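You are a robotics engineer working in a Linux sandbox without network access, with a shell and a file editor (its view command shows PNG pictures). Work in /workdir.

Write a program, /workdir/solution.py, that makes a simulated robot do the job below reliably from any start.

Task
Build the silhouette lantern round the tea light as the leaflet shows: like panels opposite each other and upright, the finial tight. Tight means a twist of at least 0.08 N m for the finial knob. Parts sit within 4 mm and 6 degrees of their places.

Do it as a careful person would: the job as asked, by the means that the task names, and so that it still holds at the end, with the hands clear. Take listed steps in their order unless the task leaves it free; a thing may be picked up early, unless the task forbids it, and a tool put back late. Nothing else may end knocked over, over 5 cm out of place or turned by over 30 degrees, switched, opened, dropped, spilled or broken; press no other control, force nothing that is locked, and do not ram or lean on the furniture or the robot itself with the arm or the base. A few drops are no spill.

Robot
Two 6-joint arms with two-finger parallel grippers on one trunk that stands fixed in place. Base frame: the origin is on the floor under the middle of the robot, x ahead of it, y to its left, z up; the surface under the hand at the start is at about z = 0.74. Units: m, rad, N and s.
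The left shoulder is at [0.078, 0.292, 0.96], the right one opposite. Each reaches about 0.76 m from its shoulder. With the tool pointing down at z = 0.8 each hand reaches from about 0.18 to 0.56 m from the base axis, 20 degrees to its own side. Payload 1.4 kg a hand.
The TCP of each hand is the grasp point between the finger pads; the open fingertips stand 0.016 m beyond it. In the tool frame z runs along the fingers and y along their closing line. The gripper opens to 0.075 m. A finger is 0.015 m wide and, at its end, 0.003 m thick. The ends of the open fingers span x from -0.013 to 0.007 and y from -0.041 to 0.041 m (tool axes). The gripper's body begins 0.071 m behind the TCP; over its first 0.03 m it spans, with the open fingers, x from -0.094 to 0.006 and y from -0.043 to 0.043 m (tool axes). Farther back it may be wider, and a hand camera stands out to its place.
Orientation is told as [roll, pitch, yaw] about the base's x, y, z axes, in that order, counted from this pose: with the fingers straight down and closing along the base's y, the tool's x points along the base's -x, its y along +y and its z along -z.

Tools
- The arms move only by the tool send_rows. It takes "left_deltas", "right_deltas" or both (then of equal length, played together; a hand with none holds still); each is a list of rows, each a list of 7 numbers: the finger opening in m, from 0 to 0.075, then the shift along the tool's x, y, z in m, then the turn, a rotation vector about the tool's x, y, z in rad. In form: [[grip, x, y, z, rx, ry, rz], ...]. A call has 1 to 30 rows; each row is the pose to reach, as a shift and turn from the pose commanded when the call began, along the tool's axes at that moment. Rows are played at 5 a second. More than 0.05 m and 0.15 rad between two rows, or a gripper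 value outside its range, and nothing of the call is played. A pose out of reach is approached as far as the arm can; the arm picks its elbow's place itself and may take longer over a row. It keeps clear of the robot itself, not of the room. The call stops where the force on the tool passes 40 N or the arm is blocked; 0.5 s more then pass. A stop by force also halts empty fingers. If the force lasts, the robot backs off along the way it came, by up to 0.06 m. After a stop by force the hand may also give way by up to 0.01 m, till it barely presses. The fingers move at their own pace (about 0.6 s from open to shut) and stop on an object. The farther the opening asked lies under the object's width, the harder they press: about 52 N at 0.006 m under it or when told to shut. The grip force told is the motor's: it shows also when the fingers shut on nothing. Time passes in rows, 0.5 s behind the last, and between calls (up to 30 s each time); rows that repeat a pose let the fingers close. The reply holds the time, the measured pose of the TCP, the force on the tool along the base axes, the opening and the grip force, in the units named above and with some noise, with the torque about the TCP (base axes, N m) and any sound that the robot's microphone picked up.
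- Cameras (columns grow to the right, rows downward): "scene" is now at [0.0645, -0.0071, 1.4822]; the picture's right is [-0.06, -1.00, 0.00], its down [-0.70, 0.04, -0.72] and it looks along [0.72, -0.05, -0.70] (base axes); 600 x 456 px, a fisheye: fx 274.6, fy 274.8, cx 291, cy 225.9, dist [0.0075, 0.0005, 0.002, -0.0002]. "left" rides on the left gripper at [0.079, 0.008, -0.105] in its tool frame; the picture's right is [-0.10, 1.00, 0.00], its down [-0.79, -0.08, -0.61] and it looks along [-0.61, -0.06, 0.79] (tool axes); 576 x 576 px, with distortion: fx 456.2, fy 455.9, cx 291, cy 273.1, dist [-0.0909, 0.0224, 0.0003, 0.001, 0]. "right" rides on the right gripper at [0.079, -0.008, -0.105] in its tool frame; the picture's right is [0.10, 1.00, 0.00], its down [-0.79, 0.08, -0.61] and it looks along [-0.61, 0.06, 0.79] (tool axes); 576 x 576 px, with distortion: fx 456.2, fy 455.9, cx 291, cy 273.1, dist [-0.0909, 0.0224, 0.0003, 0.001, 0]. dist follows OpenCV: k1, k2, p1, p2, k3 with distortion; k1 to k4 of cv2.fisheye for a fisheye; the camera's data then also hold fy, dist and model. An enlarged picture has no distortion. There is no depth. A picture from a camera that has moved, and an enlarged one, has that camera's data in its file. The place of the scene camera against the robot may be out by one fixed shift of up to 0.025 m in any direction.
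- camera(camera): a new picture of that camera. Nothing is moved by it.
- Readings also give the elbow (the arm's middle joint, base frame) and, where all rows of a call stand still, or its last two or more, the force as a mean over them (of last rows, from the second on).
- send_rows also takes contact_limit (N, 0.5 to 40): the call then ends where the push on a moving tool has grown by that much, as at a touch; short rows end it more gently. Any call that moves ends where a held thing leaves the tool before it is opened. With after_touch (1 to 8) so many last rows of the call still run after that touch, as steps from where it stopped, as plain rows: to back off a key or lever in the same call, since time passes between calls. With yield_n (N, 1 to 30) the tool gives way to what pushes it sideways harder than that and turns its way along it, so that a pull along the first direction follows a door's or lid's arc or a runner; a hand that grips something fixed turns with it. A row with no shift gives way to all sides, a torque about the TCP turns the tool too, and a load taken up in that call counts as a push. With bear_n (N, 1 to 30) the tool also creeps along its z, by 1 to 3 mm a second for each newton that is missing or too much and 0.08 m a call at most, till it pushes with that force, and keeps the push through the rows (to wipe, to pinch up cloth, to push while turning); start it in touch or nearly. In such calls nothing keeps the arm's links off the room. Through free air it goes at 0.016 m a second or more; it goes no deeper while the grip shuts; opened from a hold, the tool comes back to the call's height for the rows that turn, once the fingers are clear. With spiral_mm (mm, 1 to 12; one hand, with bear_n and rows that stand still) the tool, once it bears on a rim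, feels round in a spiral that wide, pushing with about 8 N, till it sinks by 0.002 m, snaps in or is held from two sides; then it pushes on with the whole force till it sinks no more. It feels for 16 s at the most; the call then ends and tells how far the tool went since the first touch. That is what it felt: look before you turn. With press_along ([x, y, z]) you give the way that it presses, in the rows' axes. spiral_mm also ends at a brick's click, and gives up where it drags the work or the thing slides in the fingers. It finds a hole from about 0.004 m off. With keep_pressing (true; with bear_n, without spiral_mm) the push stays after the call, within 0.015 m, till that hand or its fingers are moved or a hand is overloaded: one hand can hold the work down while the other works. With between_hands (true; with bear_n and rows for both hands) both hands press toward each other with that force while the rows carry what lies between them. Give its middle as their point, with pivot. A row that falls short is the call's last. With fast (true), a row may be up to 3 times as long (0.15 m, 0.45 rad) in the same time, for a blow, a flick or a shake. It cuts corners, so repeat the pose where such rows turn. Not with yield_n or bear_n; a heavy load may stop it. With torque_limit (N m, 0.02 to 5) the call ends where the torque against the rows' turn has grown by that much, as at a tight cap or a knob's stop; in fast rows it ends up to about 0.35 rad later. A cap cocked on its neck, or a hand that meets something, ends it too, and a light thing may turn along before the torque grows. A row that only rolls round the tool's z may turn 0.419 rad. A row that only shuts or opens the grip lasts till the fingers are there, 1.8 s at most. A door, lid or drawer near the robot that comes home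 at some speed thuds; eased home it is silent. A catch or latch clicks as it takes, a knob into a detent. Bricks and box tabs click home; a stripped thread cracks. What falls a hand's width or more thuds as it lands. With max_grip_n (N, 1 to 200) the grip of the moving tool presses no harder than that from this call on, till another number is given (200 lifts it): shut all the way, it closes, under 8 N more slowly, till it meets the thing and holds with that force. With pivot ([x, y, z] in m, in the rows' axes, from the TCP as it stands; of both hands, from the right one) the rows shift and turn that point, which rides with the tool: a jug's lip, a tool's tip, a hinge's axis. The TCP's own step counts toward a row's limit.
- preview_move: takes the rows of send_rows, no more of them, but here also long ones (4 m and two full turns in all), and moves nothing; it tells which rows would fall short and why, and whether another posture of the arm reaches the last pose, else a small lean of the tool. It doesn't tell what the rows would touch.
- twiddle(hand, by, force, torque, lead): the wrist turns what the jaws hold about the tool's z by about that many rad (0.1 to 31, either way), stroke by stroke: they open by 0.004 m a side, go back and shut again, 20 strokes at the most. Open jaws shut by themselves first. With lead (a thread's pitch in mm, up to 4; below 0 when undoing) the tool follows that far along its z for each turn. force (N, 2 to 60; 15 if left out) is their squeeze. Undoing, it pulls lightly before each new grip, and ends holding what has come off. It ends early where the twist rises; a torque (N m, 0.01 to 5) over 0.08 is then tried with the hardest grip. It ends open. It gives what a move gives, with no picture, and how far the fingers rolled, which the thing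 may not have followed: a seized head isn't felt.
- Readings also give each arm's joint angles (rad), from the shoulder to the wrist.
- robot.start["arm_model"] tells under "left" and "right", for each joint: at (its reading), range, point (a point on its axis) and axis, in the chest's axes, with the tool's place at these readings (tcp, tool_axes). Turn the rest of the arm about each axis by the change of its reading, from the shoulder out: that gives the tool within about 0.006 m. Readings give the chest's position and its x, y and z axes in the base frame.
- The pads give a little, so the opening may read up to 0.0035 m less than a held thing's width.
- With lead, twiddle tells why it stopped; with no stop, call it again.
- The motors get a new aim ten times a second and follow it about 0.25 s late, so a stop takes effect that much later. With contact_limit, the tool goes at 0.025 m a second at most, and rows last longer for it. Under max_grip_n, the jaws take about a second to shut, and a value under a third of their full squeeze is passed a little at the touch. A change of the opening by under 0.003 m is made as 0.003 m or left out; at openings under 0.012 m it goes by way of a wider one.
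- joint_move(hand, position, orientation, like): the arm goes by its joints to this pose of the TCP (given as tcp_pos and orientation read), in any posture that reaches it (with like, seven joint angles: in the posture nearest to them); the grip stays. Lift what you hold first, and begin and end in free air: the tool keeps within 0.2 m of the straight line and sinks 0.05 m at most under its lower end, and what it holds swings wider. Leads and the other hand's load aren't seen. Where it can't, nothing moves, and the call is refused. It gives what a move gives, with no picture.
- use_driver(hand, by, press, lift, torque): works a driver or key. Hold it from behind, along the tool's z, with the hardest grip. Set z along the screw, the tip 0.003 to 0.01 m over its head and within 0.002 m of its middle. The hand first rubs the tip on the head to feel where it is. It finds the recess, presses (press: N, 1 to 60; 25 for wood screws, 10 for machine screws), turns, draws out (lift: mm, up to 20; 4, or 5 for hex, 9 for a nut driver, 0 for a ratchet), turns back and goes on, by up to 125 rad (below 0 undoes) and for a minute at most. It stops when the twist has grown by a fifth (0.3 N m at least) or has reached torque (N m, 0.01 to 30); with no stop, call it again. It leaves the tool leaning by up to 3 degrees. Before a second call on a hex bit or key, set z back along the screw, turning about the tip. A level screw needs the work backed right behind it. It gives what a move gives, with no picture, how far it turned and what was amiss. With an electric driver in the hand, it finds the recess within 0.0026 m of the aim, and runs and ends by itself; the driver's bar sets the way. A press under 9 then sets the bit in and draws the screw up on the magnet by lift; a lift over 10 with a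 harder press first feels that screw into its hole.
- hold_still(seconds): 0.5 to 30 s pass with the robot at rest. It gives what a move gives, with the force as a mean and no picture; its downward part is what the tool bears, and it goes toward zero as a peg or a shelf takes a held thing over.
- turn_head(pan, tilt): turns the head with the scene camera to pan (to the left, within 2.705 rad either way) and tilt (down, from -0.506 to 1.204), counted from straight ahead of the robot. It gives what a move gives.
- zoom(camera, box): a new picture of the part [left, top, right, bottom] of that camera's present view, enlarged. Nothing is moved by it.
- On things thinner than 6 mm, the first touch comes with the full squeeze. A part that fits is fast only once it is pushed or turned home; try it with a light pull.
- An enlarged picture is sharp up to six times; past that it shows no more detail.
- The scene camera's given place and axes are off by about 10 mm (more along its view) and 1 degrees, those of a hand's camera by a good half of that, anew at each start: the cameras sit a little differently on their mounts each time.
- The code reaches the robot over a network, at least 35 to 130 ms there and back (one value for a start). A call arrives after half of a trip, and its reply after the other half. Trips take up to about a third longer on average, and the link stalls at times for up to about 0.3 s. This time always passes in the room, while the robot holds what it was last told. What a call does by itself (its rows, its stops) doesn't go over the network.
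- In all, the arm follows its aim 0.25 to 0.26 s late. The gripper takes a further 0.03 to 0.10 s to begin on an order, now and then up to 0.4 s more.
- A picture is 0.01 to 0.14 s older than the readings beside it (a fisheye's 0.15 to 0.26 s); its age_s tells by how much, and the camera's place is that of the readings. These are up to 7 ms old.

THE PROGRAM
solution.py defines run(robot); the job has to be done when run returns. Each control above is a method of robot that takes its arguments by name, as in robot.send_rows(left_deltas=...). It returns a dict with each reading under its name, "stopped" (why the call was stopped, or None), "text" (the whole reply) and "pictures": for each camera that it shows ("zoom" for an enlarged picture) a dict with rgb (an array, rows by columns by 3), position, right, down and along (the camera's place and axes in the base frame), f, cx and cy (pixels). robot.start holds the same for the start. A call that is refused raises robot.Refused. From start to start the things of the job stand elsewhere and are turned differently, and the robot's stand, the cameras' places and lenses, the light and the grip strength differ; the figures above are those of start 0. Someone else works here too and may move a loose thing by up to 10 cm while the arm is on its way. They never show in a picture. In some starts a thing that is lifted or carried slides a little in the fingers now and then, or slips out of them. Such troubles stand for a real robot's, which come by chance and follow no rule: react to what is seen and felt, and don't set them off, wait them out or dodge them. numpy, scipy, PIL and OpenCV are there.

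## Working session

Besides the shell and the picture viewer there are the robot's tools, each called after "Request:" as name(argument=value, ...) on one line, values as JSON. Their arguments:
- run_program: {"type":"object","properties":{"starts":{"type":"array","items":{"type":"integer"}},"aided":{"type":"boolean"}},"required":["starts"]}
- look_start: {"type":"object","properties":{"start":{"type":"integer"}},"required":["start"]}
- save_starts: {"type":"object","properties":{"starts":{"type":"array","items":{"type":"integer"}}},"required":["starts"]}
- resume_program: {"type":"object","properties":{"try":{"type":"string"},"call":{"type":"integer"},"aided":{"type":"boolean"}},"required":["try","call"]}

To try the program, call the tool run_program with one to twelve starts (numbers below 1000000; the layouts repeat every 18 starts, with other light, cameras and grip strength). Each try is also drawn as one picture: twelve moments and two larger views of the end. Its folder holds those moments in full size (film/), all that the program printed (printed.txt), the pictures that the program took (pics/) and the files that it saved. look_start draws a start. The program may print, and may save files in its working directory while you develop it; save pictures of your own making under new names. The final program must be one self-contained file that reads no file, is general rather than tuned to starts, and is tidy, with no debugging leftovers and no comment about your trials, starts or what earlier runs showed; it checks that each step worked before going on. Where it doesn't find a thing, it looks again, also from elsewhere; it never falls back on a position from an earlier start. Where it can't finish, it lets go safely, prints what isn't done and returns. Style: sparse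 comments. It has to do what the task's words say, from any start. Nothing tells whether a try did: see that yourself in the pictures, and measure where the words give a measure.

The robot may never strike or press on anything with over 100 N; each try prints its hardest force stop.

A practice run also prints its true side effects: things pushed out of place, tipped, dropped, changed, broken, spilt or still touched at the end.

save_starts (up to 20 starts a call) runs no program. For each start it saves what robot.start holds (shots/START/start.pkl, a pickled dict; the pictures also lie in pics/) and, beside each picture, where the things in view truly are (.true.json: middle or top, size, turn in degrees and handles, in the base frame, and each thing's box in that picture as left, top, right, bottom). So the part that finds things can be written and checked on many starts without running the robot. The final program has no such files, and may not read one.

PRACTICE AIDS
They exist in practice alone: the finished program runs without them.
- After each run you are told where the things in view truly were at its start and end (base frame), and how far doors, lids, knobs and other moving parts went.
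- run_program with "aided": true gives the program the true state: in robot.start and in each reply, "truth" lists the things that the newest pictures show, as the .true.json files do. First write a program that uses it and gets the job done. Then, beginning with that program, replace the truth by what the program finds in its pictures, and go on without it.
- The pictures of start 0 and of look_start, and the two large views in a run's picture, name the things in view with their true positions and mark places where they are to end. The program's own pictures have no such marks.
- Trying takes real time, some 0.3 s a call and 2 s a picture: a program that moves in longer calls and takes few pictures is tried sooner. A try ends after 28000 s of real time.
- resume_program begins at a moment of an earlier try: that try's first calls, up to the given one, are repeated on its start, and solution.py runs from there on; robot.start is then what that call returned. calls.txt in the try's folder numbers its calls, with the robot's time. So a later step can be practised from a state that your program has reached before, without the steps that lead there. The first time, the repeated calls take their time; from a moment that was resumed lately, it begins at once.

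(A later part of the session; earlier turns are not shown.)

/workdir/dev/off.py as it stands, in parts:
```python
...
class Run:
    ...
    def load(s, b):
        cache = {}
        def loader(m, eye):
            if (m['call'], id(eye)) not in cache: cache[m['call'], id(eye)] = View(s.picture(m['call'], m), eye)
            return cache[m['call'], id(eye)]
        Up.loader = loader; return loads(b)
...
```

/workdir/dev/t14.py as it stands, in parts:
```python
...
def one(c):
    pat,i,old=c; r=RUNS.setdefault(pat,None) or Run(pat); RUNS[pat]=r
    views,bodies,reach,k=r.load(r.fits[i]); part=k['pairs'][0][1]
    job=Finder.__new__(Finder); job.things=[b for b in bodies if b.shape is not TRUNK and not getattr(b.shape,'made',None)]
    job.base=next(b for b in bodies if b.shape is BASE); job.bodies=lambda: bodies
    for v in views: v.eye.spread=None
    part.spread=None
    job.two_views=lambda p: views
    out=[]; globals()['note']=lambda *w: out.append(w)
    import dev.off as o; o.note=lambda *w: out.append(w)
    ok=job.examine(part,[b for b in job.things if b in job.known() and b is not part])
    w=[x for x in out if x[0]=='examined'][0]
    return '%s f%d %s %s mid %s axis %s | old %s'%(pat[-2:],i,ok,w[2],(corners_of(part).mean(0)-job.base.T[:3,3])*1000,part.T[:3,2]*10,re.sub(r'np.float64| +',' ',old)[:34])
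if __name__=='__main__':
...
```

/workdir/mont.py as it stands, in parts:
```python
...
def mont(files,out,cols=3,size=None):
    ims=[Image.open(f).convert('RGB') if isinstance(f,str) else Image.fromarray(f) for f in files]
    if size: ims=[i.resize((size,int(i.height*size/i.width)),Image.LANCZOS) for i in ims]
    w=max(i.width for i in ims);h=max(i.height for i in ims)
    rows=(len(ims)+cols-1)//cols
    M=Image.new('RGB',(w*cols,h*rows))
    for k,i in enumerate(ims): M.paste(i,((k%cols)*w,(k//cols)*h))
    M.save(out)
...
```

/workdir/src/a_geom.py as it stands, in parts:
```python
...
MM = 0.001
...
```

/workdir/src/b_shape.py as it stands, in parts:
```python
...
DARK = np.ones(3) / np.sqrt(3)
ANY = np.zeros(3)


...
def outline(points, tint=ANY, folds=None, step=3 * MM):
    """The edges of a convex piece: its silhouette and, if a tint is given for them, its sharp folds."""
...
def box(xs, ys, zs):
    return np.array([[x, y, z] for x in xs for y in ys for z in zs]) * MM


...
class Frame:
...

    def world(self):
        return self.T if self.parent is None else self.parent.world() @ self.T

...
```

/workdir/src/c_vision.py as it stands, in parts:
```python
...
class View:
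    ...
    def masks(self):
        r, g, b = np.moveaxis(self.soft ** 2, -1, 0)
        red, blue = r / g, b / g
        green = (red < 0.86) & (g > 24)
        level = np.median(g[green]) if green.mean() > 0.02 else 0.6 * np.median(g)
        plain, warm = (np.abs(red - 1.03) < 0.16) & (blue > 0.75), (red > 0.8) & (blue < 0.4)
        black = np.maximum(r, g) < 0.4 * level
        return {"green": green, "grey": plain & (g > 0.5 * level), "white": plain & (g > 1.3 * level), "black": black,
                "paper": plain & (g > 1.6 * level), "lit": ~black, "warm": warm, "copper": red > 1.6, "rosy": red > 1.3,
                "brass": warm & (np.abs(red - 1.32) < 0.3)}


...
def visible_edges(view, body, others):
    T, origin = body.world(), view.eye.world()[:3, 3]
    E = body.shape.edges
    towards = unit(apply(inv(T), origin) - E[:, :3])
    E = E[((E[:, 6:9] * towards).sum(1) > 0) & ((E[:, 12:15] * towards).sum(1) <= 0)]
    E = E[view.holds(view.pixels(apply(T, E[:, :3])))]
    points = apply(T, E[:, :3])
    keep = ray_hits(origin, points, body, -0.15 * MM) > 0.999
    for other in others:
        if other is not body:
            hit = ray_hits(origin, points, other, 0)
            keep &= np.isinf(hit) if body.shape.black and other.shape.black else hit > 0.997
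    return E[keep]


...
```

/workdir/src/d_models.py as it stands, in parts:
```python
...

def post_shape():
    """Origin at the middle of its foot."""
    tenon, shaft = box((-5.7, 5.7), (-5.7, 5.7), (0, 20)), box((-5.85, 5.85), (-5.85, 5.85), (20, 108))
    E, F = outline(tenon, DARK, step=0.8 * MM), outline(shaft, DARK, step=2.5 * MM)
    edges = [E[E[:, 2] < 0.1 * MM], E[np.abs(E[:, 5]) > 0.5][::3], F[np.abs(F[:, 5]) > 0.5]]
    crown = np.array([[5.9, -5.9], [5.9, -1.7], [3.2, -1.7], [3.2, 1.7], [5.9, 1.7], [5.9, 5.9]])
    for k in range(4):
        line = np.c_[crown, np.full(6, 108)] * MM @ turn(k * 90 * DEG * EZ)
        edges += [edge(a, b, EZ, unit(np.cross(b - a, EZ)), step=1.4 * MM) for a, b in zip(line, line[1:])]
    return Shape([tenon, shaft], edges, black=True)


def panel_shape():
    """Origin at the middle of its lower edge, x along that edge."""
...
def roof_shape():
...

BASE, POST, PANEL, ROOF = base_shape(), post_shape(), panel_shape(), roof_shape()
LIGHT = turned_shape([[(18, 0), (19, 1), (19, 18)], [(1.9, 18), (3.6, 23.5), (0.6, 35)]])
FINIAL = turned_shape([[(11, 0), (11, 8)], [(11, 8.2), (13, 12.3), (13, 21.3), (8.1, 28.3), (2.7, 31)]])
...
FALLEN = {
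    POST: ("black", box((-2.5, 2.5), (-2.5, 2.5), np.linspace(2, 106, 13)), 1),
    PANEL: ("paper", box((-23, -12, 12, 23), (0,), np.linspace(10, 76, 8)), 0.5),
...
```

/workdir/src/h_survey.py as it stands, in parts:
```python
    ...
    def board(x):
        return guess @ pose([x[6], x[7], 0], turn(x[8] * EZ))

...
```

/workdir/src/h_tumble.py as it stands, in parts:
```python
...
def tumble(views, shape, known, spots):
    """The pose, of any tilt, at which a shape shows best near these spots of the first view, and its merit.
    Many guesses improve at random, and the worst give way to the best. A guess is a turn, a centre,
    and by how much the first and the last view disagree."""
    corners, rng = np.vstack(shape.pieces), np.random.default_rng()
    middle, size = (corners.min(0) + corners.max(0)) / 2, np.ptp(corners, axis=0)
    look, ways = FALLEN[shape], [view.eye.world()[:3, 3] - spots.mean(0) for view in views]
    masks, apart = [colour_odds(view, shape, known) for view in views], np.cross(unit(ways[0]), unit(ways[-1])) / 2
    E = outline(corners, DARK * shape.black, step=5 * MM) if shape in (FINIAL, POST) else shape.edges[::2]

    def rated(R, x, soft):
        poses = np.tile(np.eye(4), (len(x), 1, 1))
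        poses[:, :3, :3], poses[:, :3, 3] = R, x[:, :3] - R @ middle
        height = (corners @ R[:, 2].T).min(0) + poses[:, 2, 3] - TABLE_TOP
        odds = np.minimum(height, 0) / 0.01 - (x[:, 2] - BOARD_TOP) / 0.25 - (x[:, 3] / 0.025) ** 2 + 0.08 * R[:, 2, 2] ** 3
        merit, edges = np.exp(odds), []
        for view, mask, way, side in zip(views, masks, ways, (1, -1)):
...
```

View /tmp/a.png

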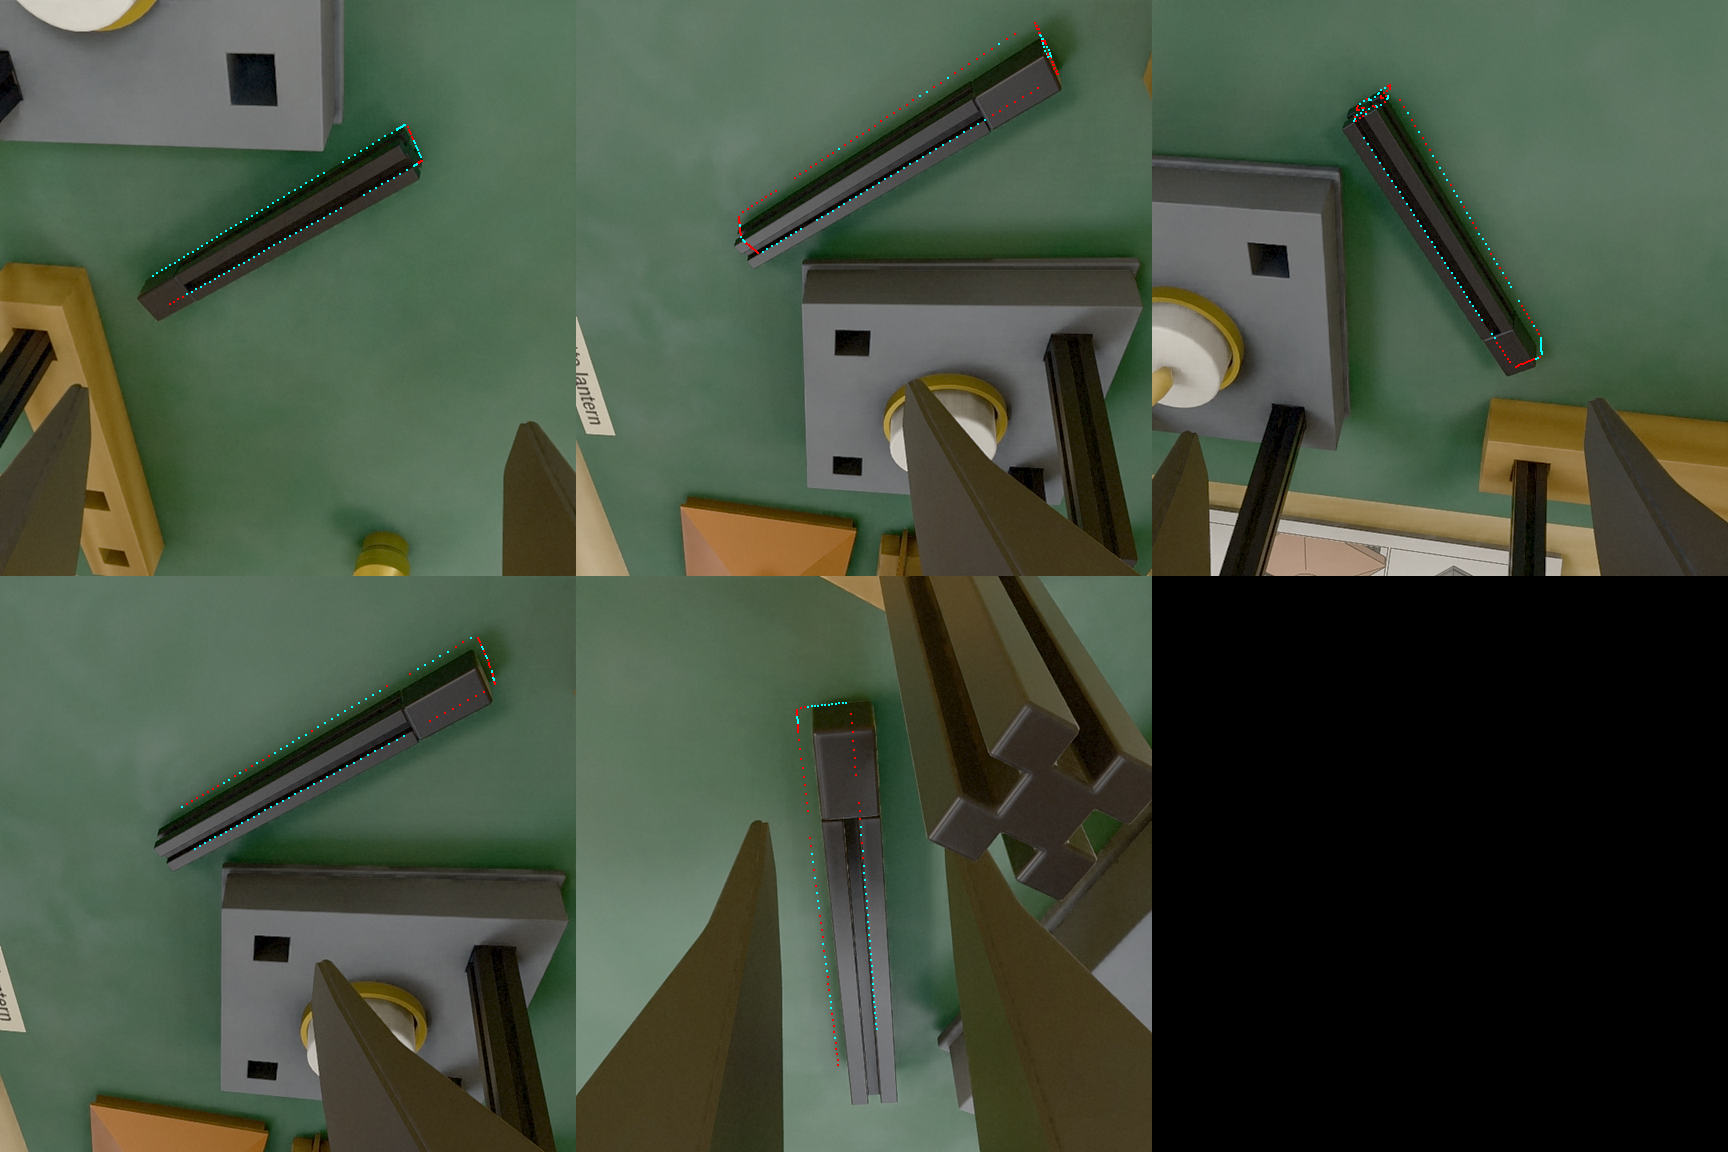

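```bash
cd /workdir && cat src/f_room.py | sed -n 1,60p; grep -n "off_the_board" -A8 src/f_room.py | head -30; grep -l "examined post" runs/*/notes.txt | tr '\n' ' '; grep -c "examined post" $(grep -l "examined post" runs/*/notes.txt)
```

```text
# ---------------------------------------------------------------- keeping clear

def placed(shape, T):
    R = T[:3, :3]
    return [(apply(T, points), np.c_[planes[:, :3] @ R.T, planes[:, 3] - planes[:, :3] @ R.T @ T[:3, 3]])
            for points, planes in zip(shape.pieces, shape.planes)]


@lru_cache(None)
def beam(length):
    return Shape([box((-34, length + 34), (-36, 36), (-34, 34))])


def limbs(arm, q):
    """Upper arm, forearm and the two parts of the wrist."""
    _, axes, points = arm.links(q + arm.errors[:6])
    points, pieces = points + arm.errors[6:9], []
    wrist = points[4] + axes[4] * ((points[5] - points[4]) @ axes[4])
    for a, b in ((points[1], points[2]), (points[2], points[3]), (points[3], wrist), (wrist, points[4])):
        x = unit(b - a)
        pieces += placed(beam(round(np.linalg.norm(b - a) / MM)), pose(a, np.c_[x, axes[1], np.cross(x, axes[1])]))
    return pieces


def berth(arm, q, gripper):
    """The room left before the robot itself stops the gripper, short of its trunk and of the arm's shoulder."""
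    P = apply(arm.forward(q), np.vstack(gripper.pieces))
    trunk = np.hypot(*np.maximum(P - TRUNK.pieces[0].max(0), 0).T[::2])
    return min(trunk.min() - 0.045, np.hypot(*(P[:32] - arm.points[0]).T[:2]).min() - 0.09)


def off_the_board(T, opening):
    """Whether all of a gripper at this pose but its fingertips keeps off the board."""
    P = np.vstack(gripper_shape(round(opening / MM)).pieces)
    return apply(T, P[P[:, 2] < -0.02])[:, 2].min() > BOARD_TOP + 3 * MM


class Room:
    """What one arm has to keep clear of. The other arm counts as somewhat thicker than it is drawn here."""

    def __init__(self, arm, bodies, other=None):
        self.arm, self.known = arm, {}
        self.pieces = [p for b in bodies if arm.hand not in b.chain() for p in placed(b.shape, b.world())]
        self.swell = np.zeros(len(self.pieces))
        if other:
            self.add_arm(other, other.q)

    def add_arm(self, other, q):
        T = other.tool(q)
        pieces = placed(other.hand.shape, T) + limbs(other, q)
        pieces += placed(other.load.shape, T @ other.load.T) if other.load else []
        self.pieces, self.swell = self.pieces + pieces, np.r_[self.swell, np.full(len(pieces), 0.03)]

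    @cached_property
    def bounds(self):
        return np.array([p.min(0) for p, _ in self.pieces]), np.array([p.max(0) for p, _ in self.pieces])

    def distance(self, pieces, enough=0.05):
34:def off_the_board(T, opening):
35-    """Whether all of a gripper at this pose but its fingertips keeps off the board."""
36-    P = np.vstack(gripper_shape(round(opening / MM)).pieces)
37-    return apply(T, P[P[:, 2] < -0.02])[:, 2].min() > BOARD_TOP + 3 * MM
38-
39-
40-class Room:
41-    """What one arm has to keep clear of. The other arm counts as somewhat thicker than it is drawn here."""
42-
runs/030_start85/notes.txt runs/032_start76/notes.txt runs/032_start83/notes.txt runs/034_start83/notes.txt runs/035_start91/notes.txt runs/036_start91/notes.txt runs/036_start96/notes.txt runs/037_start118/notes.txt runs/037_start119/notes.txt runs/037_start123/notes.txt runs/038_start124/notes.txt runs/030_start85/notes.txt:2
runs/032_start76/notes.txt:1
runs/032_start83/notes.txt:38
runs/034_start83/notes.txt:6
runs/035_start91/notes.txt:5
runs/036_start91/notes.txt:1
runs/036_start96/notes.txt:5
runs/037_start118/notes.txt:1
runs/037_start119/notes.txt:1
runs/037_start123/notes.txt:2
runs/038_start124/notes.txt:7
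```

```bash
cd /workdir && cat src/h_survey.py
```

```text
# ---------------------------------------------------------------- finding the kit with the scene camera

def panorama(robot, f=1250.0):
    """One sharp pinhole picture of the work area, put together from enlarged parts."""
    lens = robot.camera(camera="scene")["pictures"]["scene"]
    eye = told_pose(lens)
    P = apply(inv(eye), box((150, 720), (-540, 540), (750,)))
    low, high = (P[:, :2] / P[:, 2:]).min(0), (P[:, :2] / P[:, 2:]).max(0)
    rgb = np.zeros((*((high - low) * f).astype(int)[::-1], 3), np.uint8)
    for rows in np.array_split(np.arange(rgb.shape[0]), 2):
        for columns in np.array_split(np.arange(rgb.shape[1]), 4):
            xy = np.stack(np.meshgrid(columns, rows), -1) / f + low
            rim = xy[::len(rows) // 2 - 1, ::len(columns) // 2 - 1].reshape(-1, 2)
            corners = framing(lens, eye, apply(eye, np.c_[rim, np.ones(len(rim))]), 0.008)
            tile = robot.zoom(camera="scene", box=corners)["pictures"]["zoom"]
            at = [xy[..., 1] * tile["f"] + tile["cy"], xy[..., 0] * tile["f"] + tile["cx"]]
            for k in range(3):
                rgb[rows[:, None], columns, k] = ndi.map_coordinates(tile["rgb"][..., k], at, order=1, mode="nearest")
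    return dict(tile, rgb=rgb, f=f, cx=-low[0] * f, cy=-low[1] * f)


def rim_of(mask):
    """Pixels on the outline of the mask's largest patch."""
    labels, count = ndi.label(ndi.binary_opening(mask, iterations=2))
    if count == 0:
        return np.zeros((0, 2))
    patch = ndi.binary_fill_holes(labels == 1 + np.bincount(labels.ravel())[1:].argmax())
    return np.argwhere(patch & ~ndi.binary_erosion(patch))[:, ::-1].astype(float)


def ground(view, uv, height):
    origin, rays = view.eye.world()[:3, 3], view.rays(uv)
    return origin + rays * (height - origin[2]) / rays[..., 2:]


def find_board(view, doubt):
    """The board's pose. The view's camera is set right, within this doubt (m, rad), so that the board lies level."""
    rim, told = rim_of(view.masks["green"])[::8], view.eye.T
    if len(rim) < 100:
        return None
    rim = rim[(np.c_[rim, np.ones(len(rim))] @ ConvexHull(rim).equations.T).max(1) > -6]
    spots = ground(view, rim, BOARD_TOP)
    axes = min((turn(a * EZ) for a in span(np.pi / 2, DEG)), key=lambda R: np.ptp(spots @ R[:, 0]))
    guess = pose(axes @ np.mean(np.percentile(spots @ axes, [2, 98], axis=0), 0), axes)

    def board(x):
        return guess @ pose([x[6], x[7], 0], turn(x[8] * EZ))

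    def misses(x):
        view.eye.T = nudged(told, x[:6] * doubt)
        beyond = (np.abs(apply(inv(board(x)), ground(view, rim, BOARD_TOP))[:, :2]) - BOARD_HALF).max(1)
        return np.r_[beyond / MM, x[:6]]

    x = np.zeros(9)
    for scale in (3, 1):
        x = least_squares(misses, x, loss="cauchy", f_scale=scale, x_scale=[1] * 6 + [0.01] * 3).x
    return board(x) if (np.abs(misses(x)) < 2).mean() > 0.7 else None


def find_leaflet(view, board):
    """The leaflet stands behind the board: a slab that leans back from its white front edge."""
    white = view.masks["white"].copy()
    uv = np.argwhere(white)
    P = apply(inv(board), ground(view, uv[:, ::-1], TABLE_TOP))
    white[tuple(uv[(P[:, 0] < BOARD_HALF[0]) | (np.abs(P[:, 1]) > BOARD_HALF[1] + 0.05)].T)] = False
    rim = ground(view, rim_of(ndi.binary_closing(white, iterations=3)), TABLE_TOP)
    if len(rim) < 300:
        return Frame(board @ pose([0.19, 0, 0], turn(15 * DEG * EY)), shape=LEAFLET)
    hull = rim[ConvexHull(rim[:, :2]).vertices]
    a, b = max(zip(hull, np.roll(hull, -1, 0)), key=lambda edge: edge[0][1] - edge[1][1])
    R = turn(np.arctan2(b[0] - a[0], a[1] - b[1]) * EZ)
    along = (rim - a) @ R[:, 1]
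    return Frame(pose(a + R[:, 1] * (along.min() + along.max()) / 2, R @ turn(15 * DEG * EY)), shape=LEAFLET)


def covered(view, bodies):
    mask = Image.new("1", tuple(view.size))
    for body in bodies:
        for piece in body.shape.pieces:
            P = apply(body.world(), piece)
            uv = view.pixels(P[apply(inv(view.eye.world()), P)[:, 2] > 0.02])
            if len(uv) > 2:
                ImageDraw.Draw(mask).polygon([tuple(p) for p in uv[ConvexHull(uv, qhull_options="QJ").vertices]], 1)
    return np.array(mask)


def colour_share(view, mask, look, points):
    uv = view.pixels(points)
    at = np.clip(uv.astype(int), 0, view.size - 1)
    return np.minimum((mask[at[..., 1], at[..., 0]] * view.holds(uv, 0)).mean(-1) / look[2], 1)


def within(area, spots):
    """Which spots lie on or round the board, and before the leaflet."""
    on, behind = (apply(inv(T), spots) for T in area)
    return (np.abs(on[..., :2]) < BOARD_HALF + 0.12).all(-1) & ((behind[..., 0] < -0.01) | (np.abs(behind[..., 1]) > 0.24))


def likely_poses(view, masks, looks, rest, area, count=10):
    """Where on and round the board the colours suit a thing that rests in this way."""
    xs, ys = (span(half + 0.11, 0.004) for half in BOARD_HALF)
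    spots = apply(area[0], np.stack(np.meshgrid(xs, ys, [0], indexing="ij"), -1)[:, :, 0])
    yaws, shares, found = np.arange(0, max(rest.period, 1e-6), 3 * rest.step), [], []
    for yaw in yaws:
        share = within(area, spots)
        for look in looks:
            share = share * colour_share(view, masks[look[0]], look, spots[:, :, None] + apply(rest.T, look[1]) @ turn(yaw * EZ).T)
        shares.append(ndi.gaussian_filter(share, 0.7))
    shares = np.array(shares)
    while len(found) < count and shares.max() > 0.35:
        k, i, j = np.unravel_index(shares.argmax(), shares.shape)
        found.append(pose(spots[i, j], turn(yaws[k] * EZ)))
        shares[max(k - 1, 0):k + 2, np.linalg.norm(spots - spots[i, j], axis=-1) < 0.014] = 0
    return found


def in_sight(view, points, body, bodies):
    origin = view.eye.world()[:3, 3]
    free = [ray_hits(origin, points, b, 2 * MM) > 1 for b in bodies if body not in b.chain()]
    return np.all(free + [view.holds(view.pixels(points))], 0)


def likeness(view, body, bodies):
    """How well a body that has just been fitted shows in colours and edges, from 0 to 1."""
    look = LOOKS[body.shape][0]
    points = apply(body.world(), look[1])
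    shown = in_sight(view, points, body, bodies)
    share = colour_share(view, view.masks[look[0]], look, points[shown]) if shown.mean() > 0.25 else 0
    hits, seen = body.shares.get(view, (0, 0))
    return share ** 0.5 * (seek([view], body, bodies, body.world()[None], 1.2)[1] * seen + hits) / (2 * seen + 24)


def search(view, body, area, known):
    """Moves the body to where it shows best among the known bodies; says whether that is well enough."""
    explained, best = covered(view, [b for b in known if body not in b.chain()]), (0.43, body.T, False)
    masks = {name: np.where(explained, 0.2 + 0.1 * mask, mask) for name, mask in view.masks.items()}
    shifts = grid(span(0.009, 0.0015), span(0.009, 0.0015), [0], [0], [0], [0])
    for rest in RESTS[body.shape]:
        bodies = known + [body] + [Frame(np.eye(4), parent=body, shape=stand) for stand in [rest.stand] if stand]
        for spot in likely_poses(view, masks, LOOKS[body.shape], rest, area):
            trials = []
            for yaw in span(min(4 * rest.step, rest.period / 2), rest.step):
                body.T = spot @ pose(R=turn(yaw * EZ)) @ rest.T
                trials.append(seek([view], body, bodies, shifts @ body.T, 1.2))
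            body.T, body.spread = max(trials, key=lambda t: t[1])[0], rest.spread * MM
            fit([view], bodies, 0.002, [(view, body)])
            body.spread = None
            best = max(best, (likeness(view, body, bodies), body.T, True), key=lambda t: t[0])
    note("found", getattr(body, "name", "base"), best[0], best[1][:3, 3] * 1000)
    _, body.T, found = best
    return found


def figure_of(views, panel, bodies):
    """How well the better of the figures matches a panel's pattern of paper and metal, and its name."""
    cells, scores = box(range(-24, 25, 2), (0,), range(16, 78, 2)), dict.fromkeys(FIGURES, 0)
    for view in views:
        shown = cells[in_sight(view, apply(panel.world(), cells), panel, bodies)]
        if len(shown) > 100:
            blue = view.colours(view.pixels(apply(panel.world(), shown)))[:, 2]
            x, _, z = np.rint(np.abs(shown) / MM).astype(int).T
            for name, corners in FIGURES.items():
                paper = Image.new("L", (30, 86), 1)
                ImageDraw.Draw(paper).polygon(corners, 0)
                paper = np.array(paper)[z, x]
                scores[name] += ((paper - paper.mean()) * (blue - blue.mean())).sum() / (blue.std() + 0.01)
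    return max((score, name) for name, score in scores.items())


class Surveyor(Bench):
    @property
    def area(self):
        return self.board.T, self.leaflet.T

    def parts(self, name):
        return [b for b in self.things if isinstance(b, Part) and b.name == name]

    def overview(self):
        for arm in self.arms:
            self.travel(arm, arm.wide)
            arm.jump(arm.wide)
        return View(panorama(self.robot), self.head)

    def find_more(self, view, name):
        while len(self.parts(name)) < KINDS[name].count:
            part = Part(name, np.eye(4))
            if not search(view, part, self.area, self.known()):
                break
            part.figure = figure_of([view], part, self.known())[1] if name == "panel" else None
            self.things.append(part)

    def first_survey(self):
        """Sets up the world from the scene camera: the board, the leaflet, the base and the parts in their stands."""
        for arm in self.arms:
            arm.jump(arm.wide)
        self.base = Frame(np.eye(4), shape=BASE)
        for pan, tilt in ((0, 1.1), (0, 1.0), (0.25, 1.1), (-0.25, 1.1)):
            self.robot.turn_head(pan=pan, tilt=tilt)
            view = View(panorama(self.robot))
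            board = find_board(view, 0.015)
            if board is not None:
                self.head, self.board, self.leaflet = view.eye, Frame(board, shape=BOARD), find_leaflet(view, board)
                if search(view, self.base, self.area, self.known()):
                    break
        else:
            raise Failed("the base isn't to be seen")
        self.base.T = squared(self.base.T, np.eye(4), 4)
        self.things = [self.base, Frame(np.eye(4), parent=self.base, shape=HOLES), self.board, self.leaflet]
        note("base", twist_of(self.base.T) * 1000, "leaflet", gap(self.base.T, self.leaflet.T) * 1000)
        for name in ("roof", "post", "panel"):
            self.find_more(view, name)
        for panel in self.parts("panel"):
            self.things.append(Frame(inv(board) @ pose(panel.T[:3, 3], level_axes(panel.T)), parent=self.board, shape=HOLDER))
        feet = np.array([post.T[:3, 3] for post in self.parts("post")])
        if len(feet) > 1:
            along = np.linalg.svd(feet - feet.mean(0))[2][0]
            rack = pose(feet.mean(0), turn(np.arctan2(-along[0], along[1]) * EZ))
            self.things.append(Frame(inv(board) @ rack, parent=self.board, shape=RACK))
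        self.find_parts(view)

    def find_parts(self, view):
        for name in ("roof", "post", "panel", "tea light", "finial"):
            self.find_more(view, name)
        for post, rack in product(self.parts("post"), [b.world() for b in self.things if b.shape is RACK]):
            if post.parent is None and abs(apply(inv(rack), post.T[:3, 3])[0]) < 0.006:
                post.T = pose(post.T[:3, 3], rack[:3, :3])

    def survey(self):
        """Finds the board, the base and the standing parts anew. Those that weren't there before are in doubt."""
        view, before = self.overview(), self.base.T
        board = find_board(view, 0)
        if board is not None and np.abs(gap(self.board.T, board) * [1, 1, 0, 0, 0, 0.25]).max() > 5 * MM:
            note("board moved", gap(self.board.T, board) * 1000)
            self.base.T, self.board.T = board @ inv(self.board.T) @ self.base.T, board
        old = [b for b in self.things if isinstance(b, Part) and not b.parent]
        self.things = [b for b in self.things if b not in old]
        search(view, self.base, self.area, [b for b in self.known() if b is not self.base])
        self.base.T = squared(self.base.T, before, 4)
        note("base moved", gap(before, self.base.T) * 1000)
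        if np.abs(gap(before, self.base.T) * [1, 1, 0, 0, 0, 0.05]).max() < 2 * MM:
            self.base.T = before
        self.find_parts(view)
        for part in self.things:
            if isinstance(part, Part) and not part.parent:
                part.doubtful = not any(p.name == part.name and p.stands and not p.doubtful
                                        and np.linalg.norm(gap(p.T, part.T)[:3]) < 0.008 for p in old)
```

```bash
cd /workdir && sed -i 's/for m in \[re.search(r. f(\\d+) examined (\.\*).,l)\]/for m in [re.search(r" f(\\d+) examined (%s.*)"%os.environ.get("KIND",""),l)]/' dev/t14.py && grep -n "examined" dev/t14.py | head -2
export OMP_NUM_THREADS=1 PYTHONPATH=/workdir; nproc
time KIND=post python3 dev/t14.py : 034_start83 035_start91 036_start91 036_start96 037_start118 037_start119 037_start123 038_start124 2>&1 | sed 's/np.float64//g' | cut -c1-150 > /tmp/old14.txt; cat /tmp/old14.txt
```

```text
6:    return [(pat,int(m[1])-2,m[2]) for l in open(r.dir+'/notes.txt') for m in [re.search(r" f(\d+) examined (%s.*)"%os.environ.get("KIND",""),l)] if m]
19:    w=[x for x in out if x[0]=='examined'][0]
1
83 f2 False [(0.53), (0.5)] mid [ 72.3 -30.7 -15.3] axis [-2.6  9.1  3.1] | old post [ (0.53),  (0.74)] [ 65.3 42.
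83 f6 True [(0.66), (0.71)] mid [ 72.7   5.  -21.1] axis [  1. -10.  -0.] | old post [ (0.57),  (0.44)] [ 68.6 43.
83 f11 True [(0.64), (0.63)] mid [108.6  47.4 -31.1] axis [  1.  -10.   -0.1] | old post [ (0.43),  (0.62)] [113.8 -34
83 f15 True [(0.57), (0.66)] mid [111.7  40.2 -48.6] axis [ 0.2 -9.8  2.1] | old post [ (0.61),  (0.67)] [111.8 -32
83 f20 True [(0.59), (0.74)] mid [110.2  35.  -24. ] axis [  0.3 -10.    0.1] | old post [ (0.59),  (0.58)] [112.2 70.
83 f24 True [(0.91), (0.71)] mid [111.1  34.1 -23.3] axis [  0.4 -10.    0. ] | old post [ (0.73),  (0.85)] [107.9 70.
91 f107 True [(0.68), (0.68)] mid [-69.8  69.7 -17.2] axis [ -0.  -10.    0.1] | old post [ (0.68),  (0.69)] [-69.6 0. 
91 f111 True [(0.59), (0.53)] mid [-70.4  71.3 -16.5] axis [ -0.1 -10.    0. ] | old post [ (0.59),  (0.65)] [-65.3 111
91 f116 True [(0.62), (0.63)] mid [-69.2  72.  -18.6] axis [ -0.1 -10.    0.1] | old post [ (0.62),  (0.63)] [-69. 0.6 
91 f120 True [(0.7), (0.69)] mid [-66.8  72.8 -25.5] axis [ -0.  -10.    0.1] | old post [ (0.7),  (0.81)] [-66.7 108.
91 f132 True [(0.73), (0.98)] mid [-36.5 403.2 -30. ] axis [10.   0.1 -0.2] | old post [ (0.73),  (0.98)] [-73.6 402
91 f115 True [(0.97), (0.64)] mid [ 54.3 224.6  10.8] axis [ 0.  -0.1 10. ] | old post [ (0.97),  (0.66)] [ 54.2 224
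96 f44 True [(0.96), (0.9)] mid [ 55.9 270.   10.4] axis [-0.  -0.1 10. ] | old post [ (0.96),  (0.9)] [ 55.9 270.
96 f84 True [(0.91), (0.86)] mid [ 56.8 224.1  10.4] axis [-0.  -0.1 10. ] | old post [ (0.91),  (0.66)] [ 56.8 224
96 f106 True [(0.36), (0.86)] mid [-2.8 57.6  6. ] axis [-5.8 -8.1  0.1] | old post [ (0.36),  (0.87)] [-43.7 -0.
96 f114 True [(0.62), (0.68)] mid [-141.5  146.6  -19.3] axis [4.2 9.1 0. ] | old post [ (0.62),  (0.64)] [-153.6 11
96 f120 True [(0.68), (0.79)] mid [-140.4  146.8  -20.6] axis [4.1 9.1 0.1] | old post [ (0.68),  (0.66)] [-152.8 11
18 f82 True [(0.98), (0.78)] mid [ 57.9 177.8  10.8] axis [-0.  -0.1 10. ] | old post [ (0.98),  (0.7)] [ 57.9 178.
19 f85 True [(0.99), (0.84)] mid [ 54.8 179.1  10.9] axis [-0. -0. 10.] | old post [ (0.99),  (0.84)] [ 54.9 179
23 f76 True [(0.22), (0.59)] mid [111.5 128.7 -16.5] axis [10.  -0.  -0.5] | old post [ (0.22),  (0.59)] [ 74.9 128
23 f81 True [(0.57), (0.61)] mid [110.  132.9 -21.8] axis [10.   0.1 -0.2] | old post [ (0.57),  (0.56)] [ 74.8 127
24 f78 True [(0.6), (0.61)] mid [-13.3 105.6 -31.7] axis [-8.5 -5.3 -0.1] | old post [ (0.6),  (0.61)] [-74.4 65.8
24 f82 True [(0.59), (0.59)] mid [-11.2  99.1 -38. ] axis [-8.6 -5.1  0.6] | old post [ (0.59),  (0.6)] [ 17.8 121.
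24 f88 True [(0.68), (0.75)] mid [-16.   98.5 -26.5] axis [-8.5 -5.3  0. ] | old post [ (0.68),  (0.81)] [-74. 69.1
24 f93 True [(0.74), (0.76)] mid [-14.7 102.  -31.1] axis [-8.5 -5.3  0.1] | old post [ (0.74),  (0.58)] [-74.9 65.
24 f97 True [(0.62), (0.59)] mid [-12.4 102.4 -30.3] axis [-8.6 -5.1  0.6] | old post [ (0.62),  (0.63)] [ 20.4 119
24 f102 True [(0.72), (0.75)] mid [-14.7 100.7 -24.3] axis [-8.5 -5.3 -0.1] | old post [ (0.72),  (0.61)] [-73.7 68.
24 f106 True [(0.63), (0.66)] mid [-13.3 101.  -28.5] axis [-8.2 -5.6 -0.9] | old post [ (0.63),  (0.69)] [-74.7 64.
real	1m19.177s
user	2m26.052s
sys	0m5.297s
```

```bash
cd /workdir && export OMP_NUM_THREADS=1 PYTHONPATH=/workdir && python3 - <<'E'
from dev.ed import *
sub('src/b_shape.py','''ANY = np.zeros(3)
''','''GREENER = np.array([-0.52, 1.31, -0.52])
ANY = np.zeros(3)
''')
sub('src/b_shape.py','''    def world(self):
''','''    @property
    def edges(self):
        return self.shape.edges

    def world(self):
''')
sub('src/c_vision.py','    E = body.shape.edges\n','    E = body.edges\n')
sub('src/d_models.py','''def post_shape():
    """Origin at the middle of its foot."""''','''def post_shape(tint):
    """Origin at the middle of its foot."""''')
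sub('src/d_models.py','outline(tenon, DARK, step=0.8 * MM), outline(shaft, DARK, step=2.5 * MM)','outline(tenon, tint, step=0.8 * MM), outline(shaft, tint, step=2.5 * MM)')
sub('src/d_models.py','post_shape(), panel_shape(), roof_shape()\n','post_shape(DARK), panel_shape(), roof_shape()\nLYING_POST = post_shape(GREENER)\n')
sub('src/g_parts.py','''    @property
    def height(self):''','''    @property
    def edges(self):
        """The upper face of a lying post can be as bright as the board."""
        return (LYING_POST if self.shape is POST and abs(self.world()[2, 2]) < 0.6 else self.shape).edges

    @property
    def height(self):''')
sub('src/h_tumble.py','outline(corners, DARK * shape.black, step=5 * MM)','outline(corners, GREENER * shape.black, step=5 * MM)')
sub('src/c_vision.py','''"brass": warm & (np.abs(red - 1.32) < 0.3)}''','''"brass": warm & (np.abs(red - 1.32) < 0.3), "dull": black & ~green | plain & (g < level)}''')
sub('src/d_models.py','POST: ("black", box((-2.5, 2.5), (-2.5, 2.5), np.linspace(2, 106, 13)), 1)','POST: ("dull", box((-3.5, 3.5), (-3.5, 3.5), np.linspace(2, 106, 13)), 1)')
E
python3 - <<'E'
from dev.off import *
ims=[]
for pat,idx in (('038_start124',[79,84]),('035_start91',[107,132]),('037_start123',[76]),('034_start83',[11])):
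    r=Run(pat)
    for i in idx:
        views,b,_,k=r.load(r.fits[i])
        for v in views[:1 if i!=79 else 2]:
            m=v.masks['dull']; o=v.rgb.copy(); o[m]=(o[m]*.4+[150,0,150]).astype('uint8')
            ims+= [Image.fromarray(v.rgb).resize((384,384)),Image.fromarray(o).resize((384,384))]
mont(ims,'/tmp/a.png',4,None)
E
```

```text
Traceback (most recent call last):
  File "<stdin>", line 10, in <module>
  File "/workdir/mont.py", line 4, in mont
    ims=[Image.open(f).convert('RGB') if isinstance(f,str) else Image.fromarray(f) for f in files]
                                                                ~~~~~~~~~~~~~~~^^^
TypeError: a bytes-like object is required, not 'Image'
```

View /tmp/a.png

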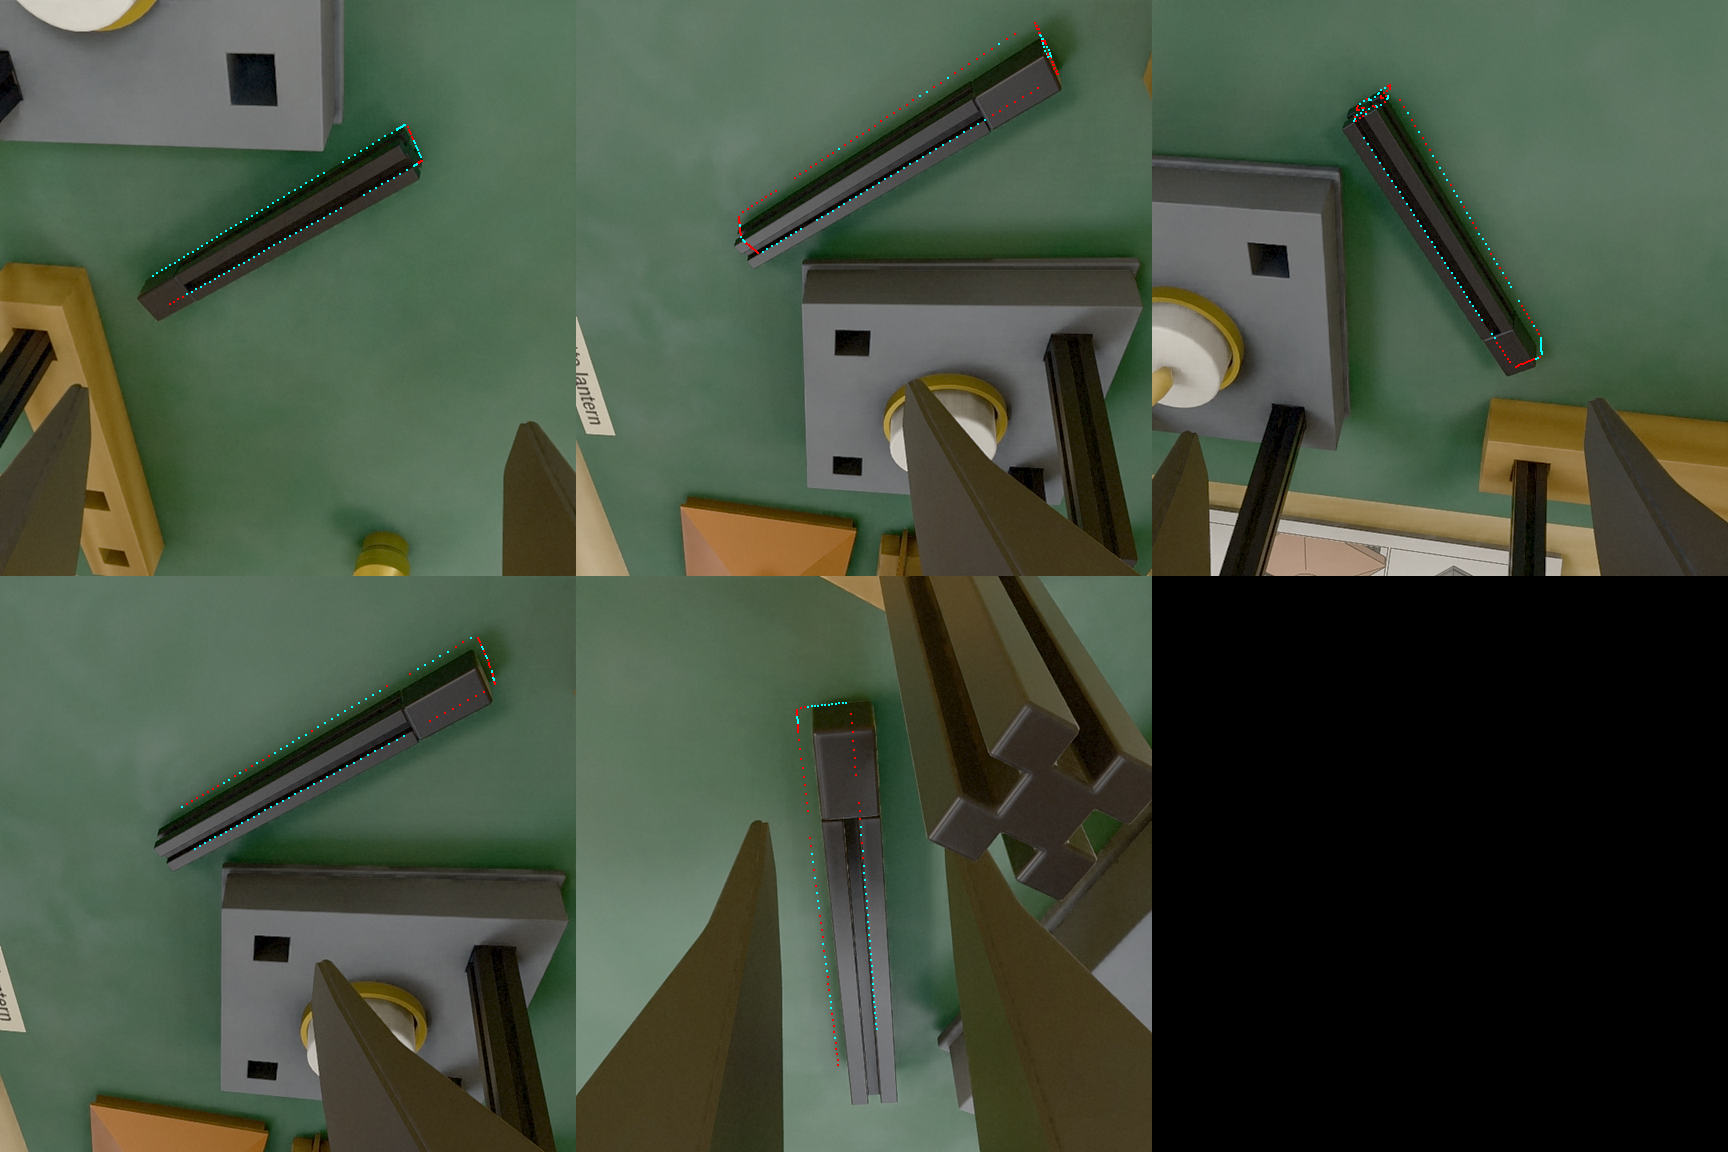

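```bash
cd /workdir && export OMP_NUM_THREADS=1 PYTHONPATH=/workdir && cat > /tmp/m.py <<'E'
from dev.off import *
ims=[]
for pat,idx in (('038_start124',[79,84]),('035_start91',[107,132]),('037_start123',[76]),('034_start83',[11])):
    r=Run(pat)
    for i in idx:
        views,b,_,k=r.load(r.fits[i])
        for v in views[:1 if i not in (79,76) else 2]:
            m=v.masks['dull']; o=v.rgb.copy(); o[m]=(o[m]*.4+[150,0,150]).astype('uint8')
            ims+= [np.array(Image.fromarray(x).resize((384,384))) for x in (v.rgb,o)]
mont(ims,'/tmp/a.png',4,None)
E
python3 /tmp/m.py; KIND=post python3 dev/t14.py : 034_start83 035_start91 036_start91 036_start96 037_start118 037_start119 037_start123 038_start124 2>&1 | sed 's/np.float64//g' | cut -d'|' -f1
```

```text
83 f2 True [(0.36), (0.76)] mid [ 69.6   4.4 -21.5] axis [  0.9 -10.    0.1] 
83 f6 True [(0.59), (0.55)] mid [ 67.3  -8.2 -25.9] axis [  0.8 -10.   -0.4] 
83 f11 True [(0.37), (0.79)] mid [105.3  40.5 -22.5] axis [  0.9 -10.   -0. ] 
83 f15 True [(0.75), (0.85)] mid [104.9  39.8 -21.5] axis [  1. -10.  -0.] 
83 f20 True [(0.56), (0.7)] mid [110.6  36.4 -22.1] axis [  0.4 -10.   -0.2] 
83 f24 True [(0.76), (0.8)] mid [110.3  35.1 -22.3] axis [  0.5 -10.   -0.3] 
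91 f107 True [(0.78), (0.89)] mid [-69.2  72.6 -21.7] axis [ -0.  -10.    0.2] 
91 f111 True [(0.62), (0.82)] mid [-71.3  73.4 -18.5] axis [  0.  -10.    0.1] 
91 f116 True [(0.72), (0.87)] mid [-68.6  72.1 -22.1] axis [ -0.  -10.    0.1] 
91 f120 True [(0.7), (0.66)] mid [-71.3  79.  -10. ] axis [ -0.  -10.    0.1] 
91 f132 True [(0.55), (0.73)] mid [-26.2 406.1 -56.2] axis [10.   0.1 -0.2] 
91 f115 True [(0.97), (0.92)] mid [ 54.3 224.6  10.8] axis [ 0.  -0.1 10. ] 
96 f44 True [(0.96), (0.9)] mid [ 55.9 270.   10.4] axis [-0.  -0.1 10. ] 
96 f84 True [(0.91), (0.86)] mid [ 56.8 224.1  10.4] axis [-0.  -0.1 10. ] 
96 f106 True [(0.45), (0.77)] mid [-0.4 59.1  1.6] axis [-5.8 -8.1  0.1] 
96 f114 True [(0.75), (0.87)] mid [-138.4  147.   -22. ] axis [4.2 9.1 0. ] 
96 f120 True [(0.5), (0.91)] mid [-138.6  146.   -23.6] axis [4.  9.1 0.5] 
18 f82 True [(0.98), (0.63)] mid [ 57.9 177.8  10.8] axis [-0.  -0.1 10. ] 
19 f85 True [(0.99), (0.75)] mid [ 54.8 179.1  10.9] axis [-0. -0. 10.] 
23 f76 True [(0.22), (0.91)] mid [116.4 127.9 -20.5] axis [ 9.9  0.4 -1.5] 
23 f81 True [(0.82), (0.71)] mid [111.9 126.8 -23. ] axis [ 9.9  0.4 -1.6] 
24 f78 True [(0.37), (0.87)] mid [-13.8 104.5 -25.4] axis [-8.5 -5.3  0.3] 
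24 f82 True [(0.36), (0.86)] mid [-13.9 102.6 -20.3] axis [-8.5 -5.3  0. ] 
24 f88 True [(0.61), (0.88)] mid [-13.7 104.3 -25.1] axis [-8.5 -5.3  0.2] 
24 f93 True [(0.59), (0.86)] mid [-14.6 100.2 -24.7] axis [-8.5 -5.3 -0. ] 
24 f97 True [(0.66), (0.84)] mid [-10.9 105.6 -18.1] axis [-8.5 -5.2  0.2] 
24 f102 True [(0.53), (0.86)] mid [-14.8 100.6 -23.9] axis [-8.5 -5.3 -0. ] 
24 f106 True [(0.41), (0.9)] mid [-12.8 100.3 -24.9] axis [-8.6 -5.1  0.6] 
```

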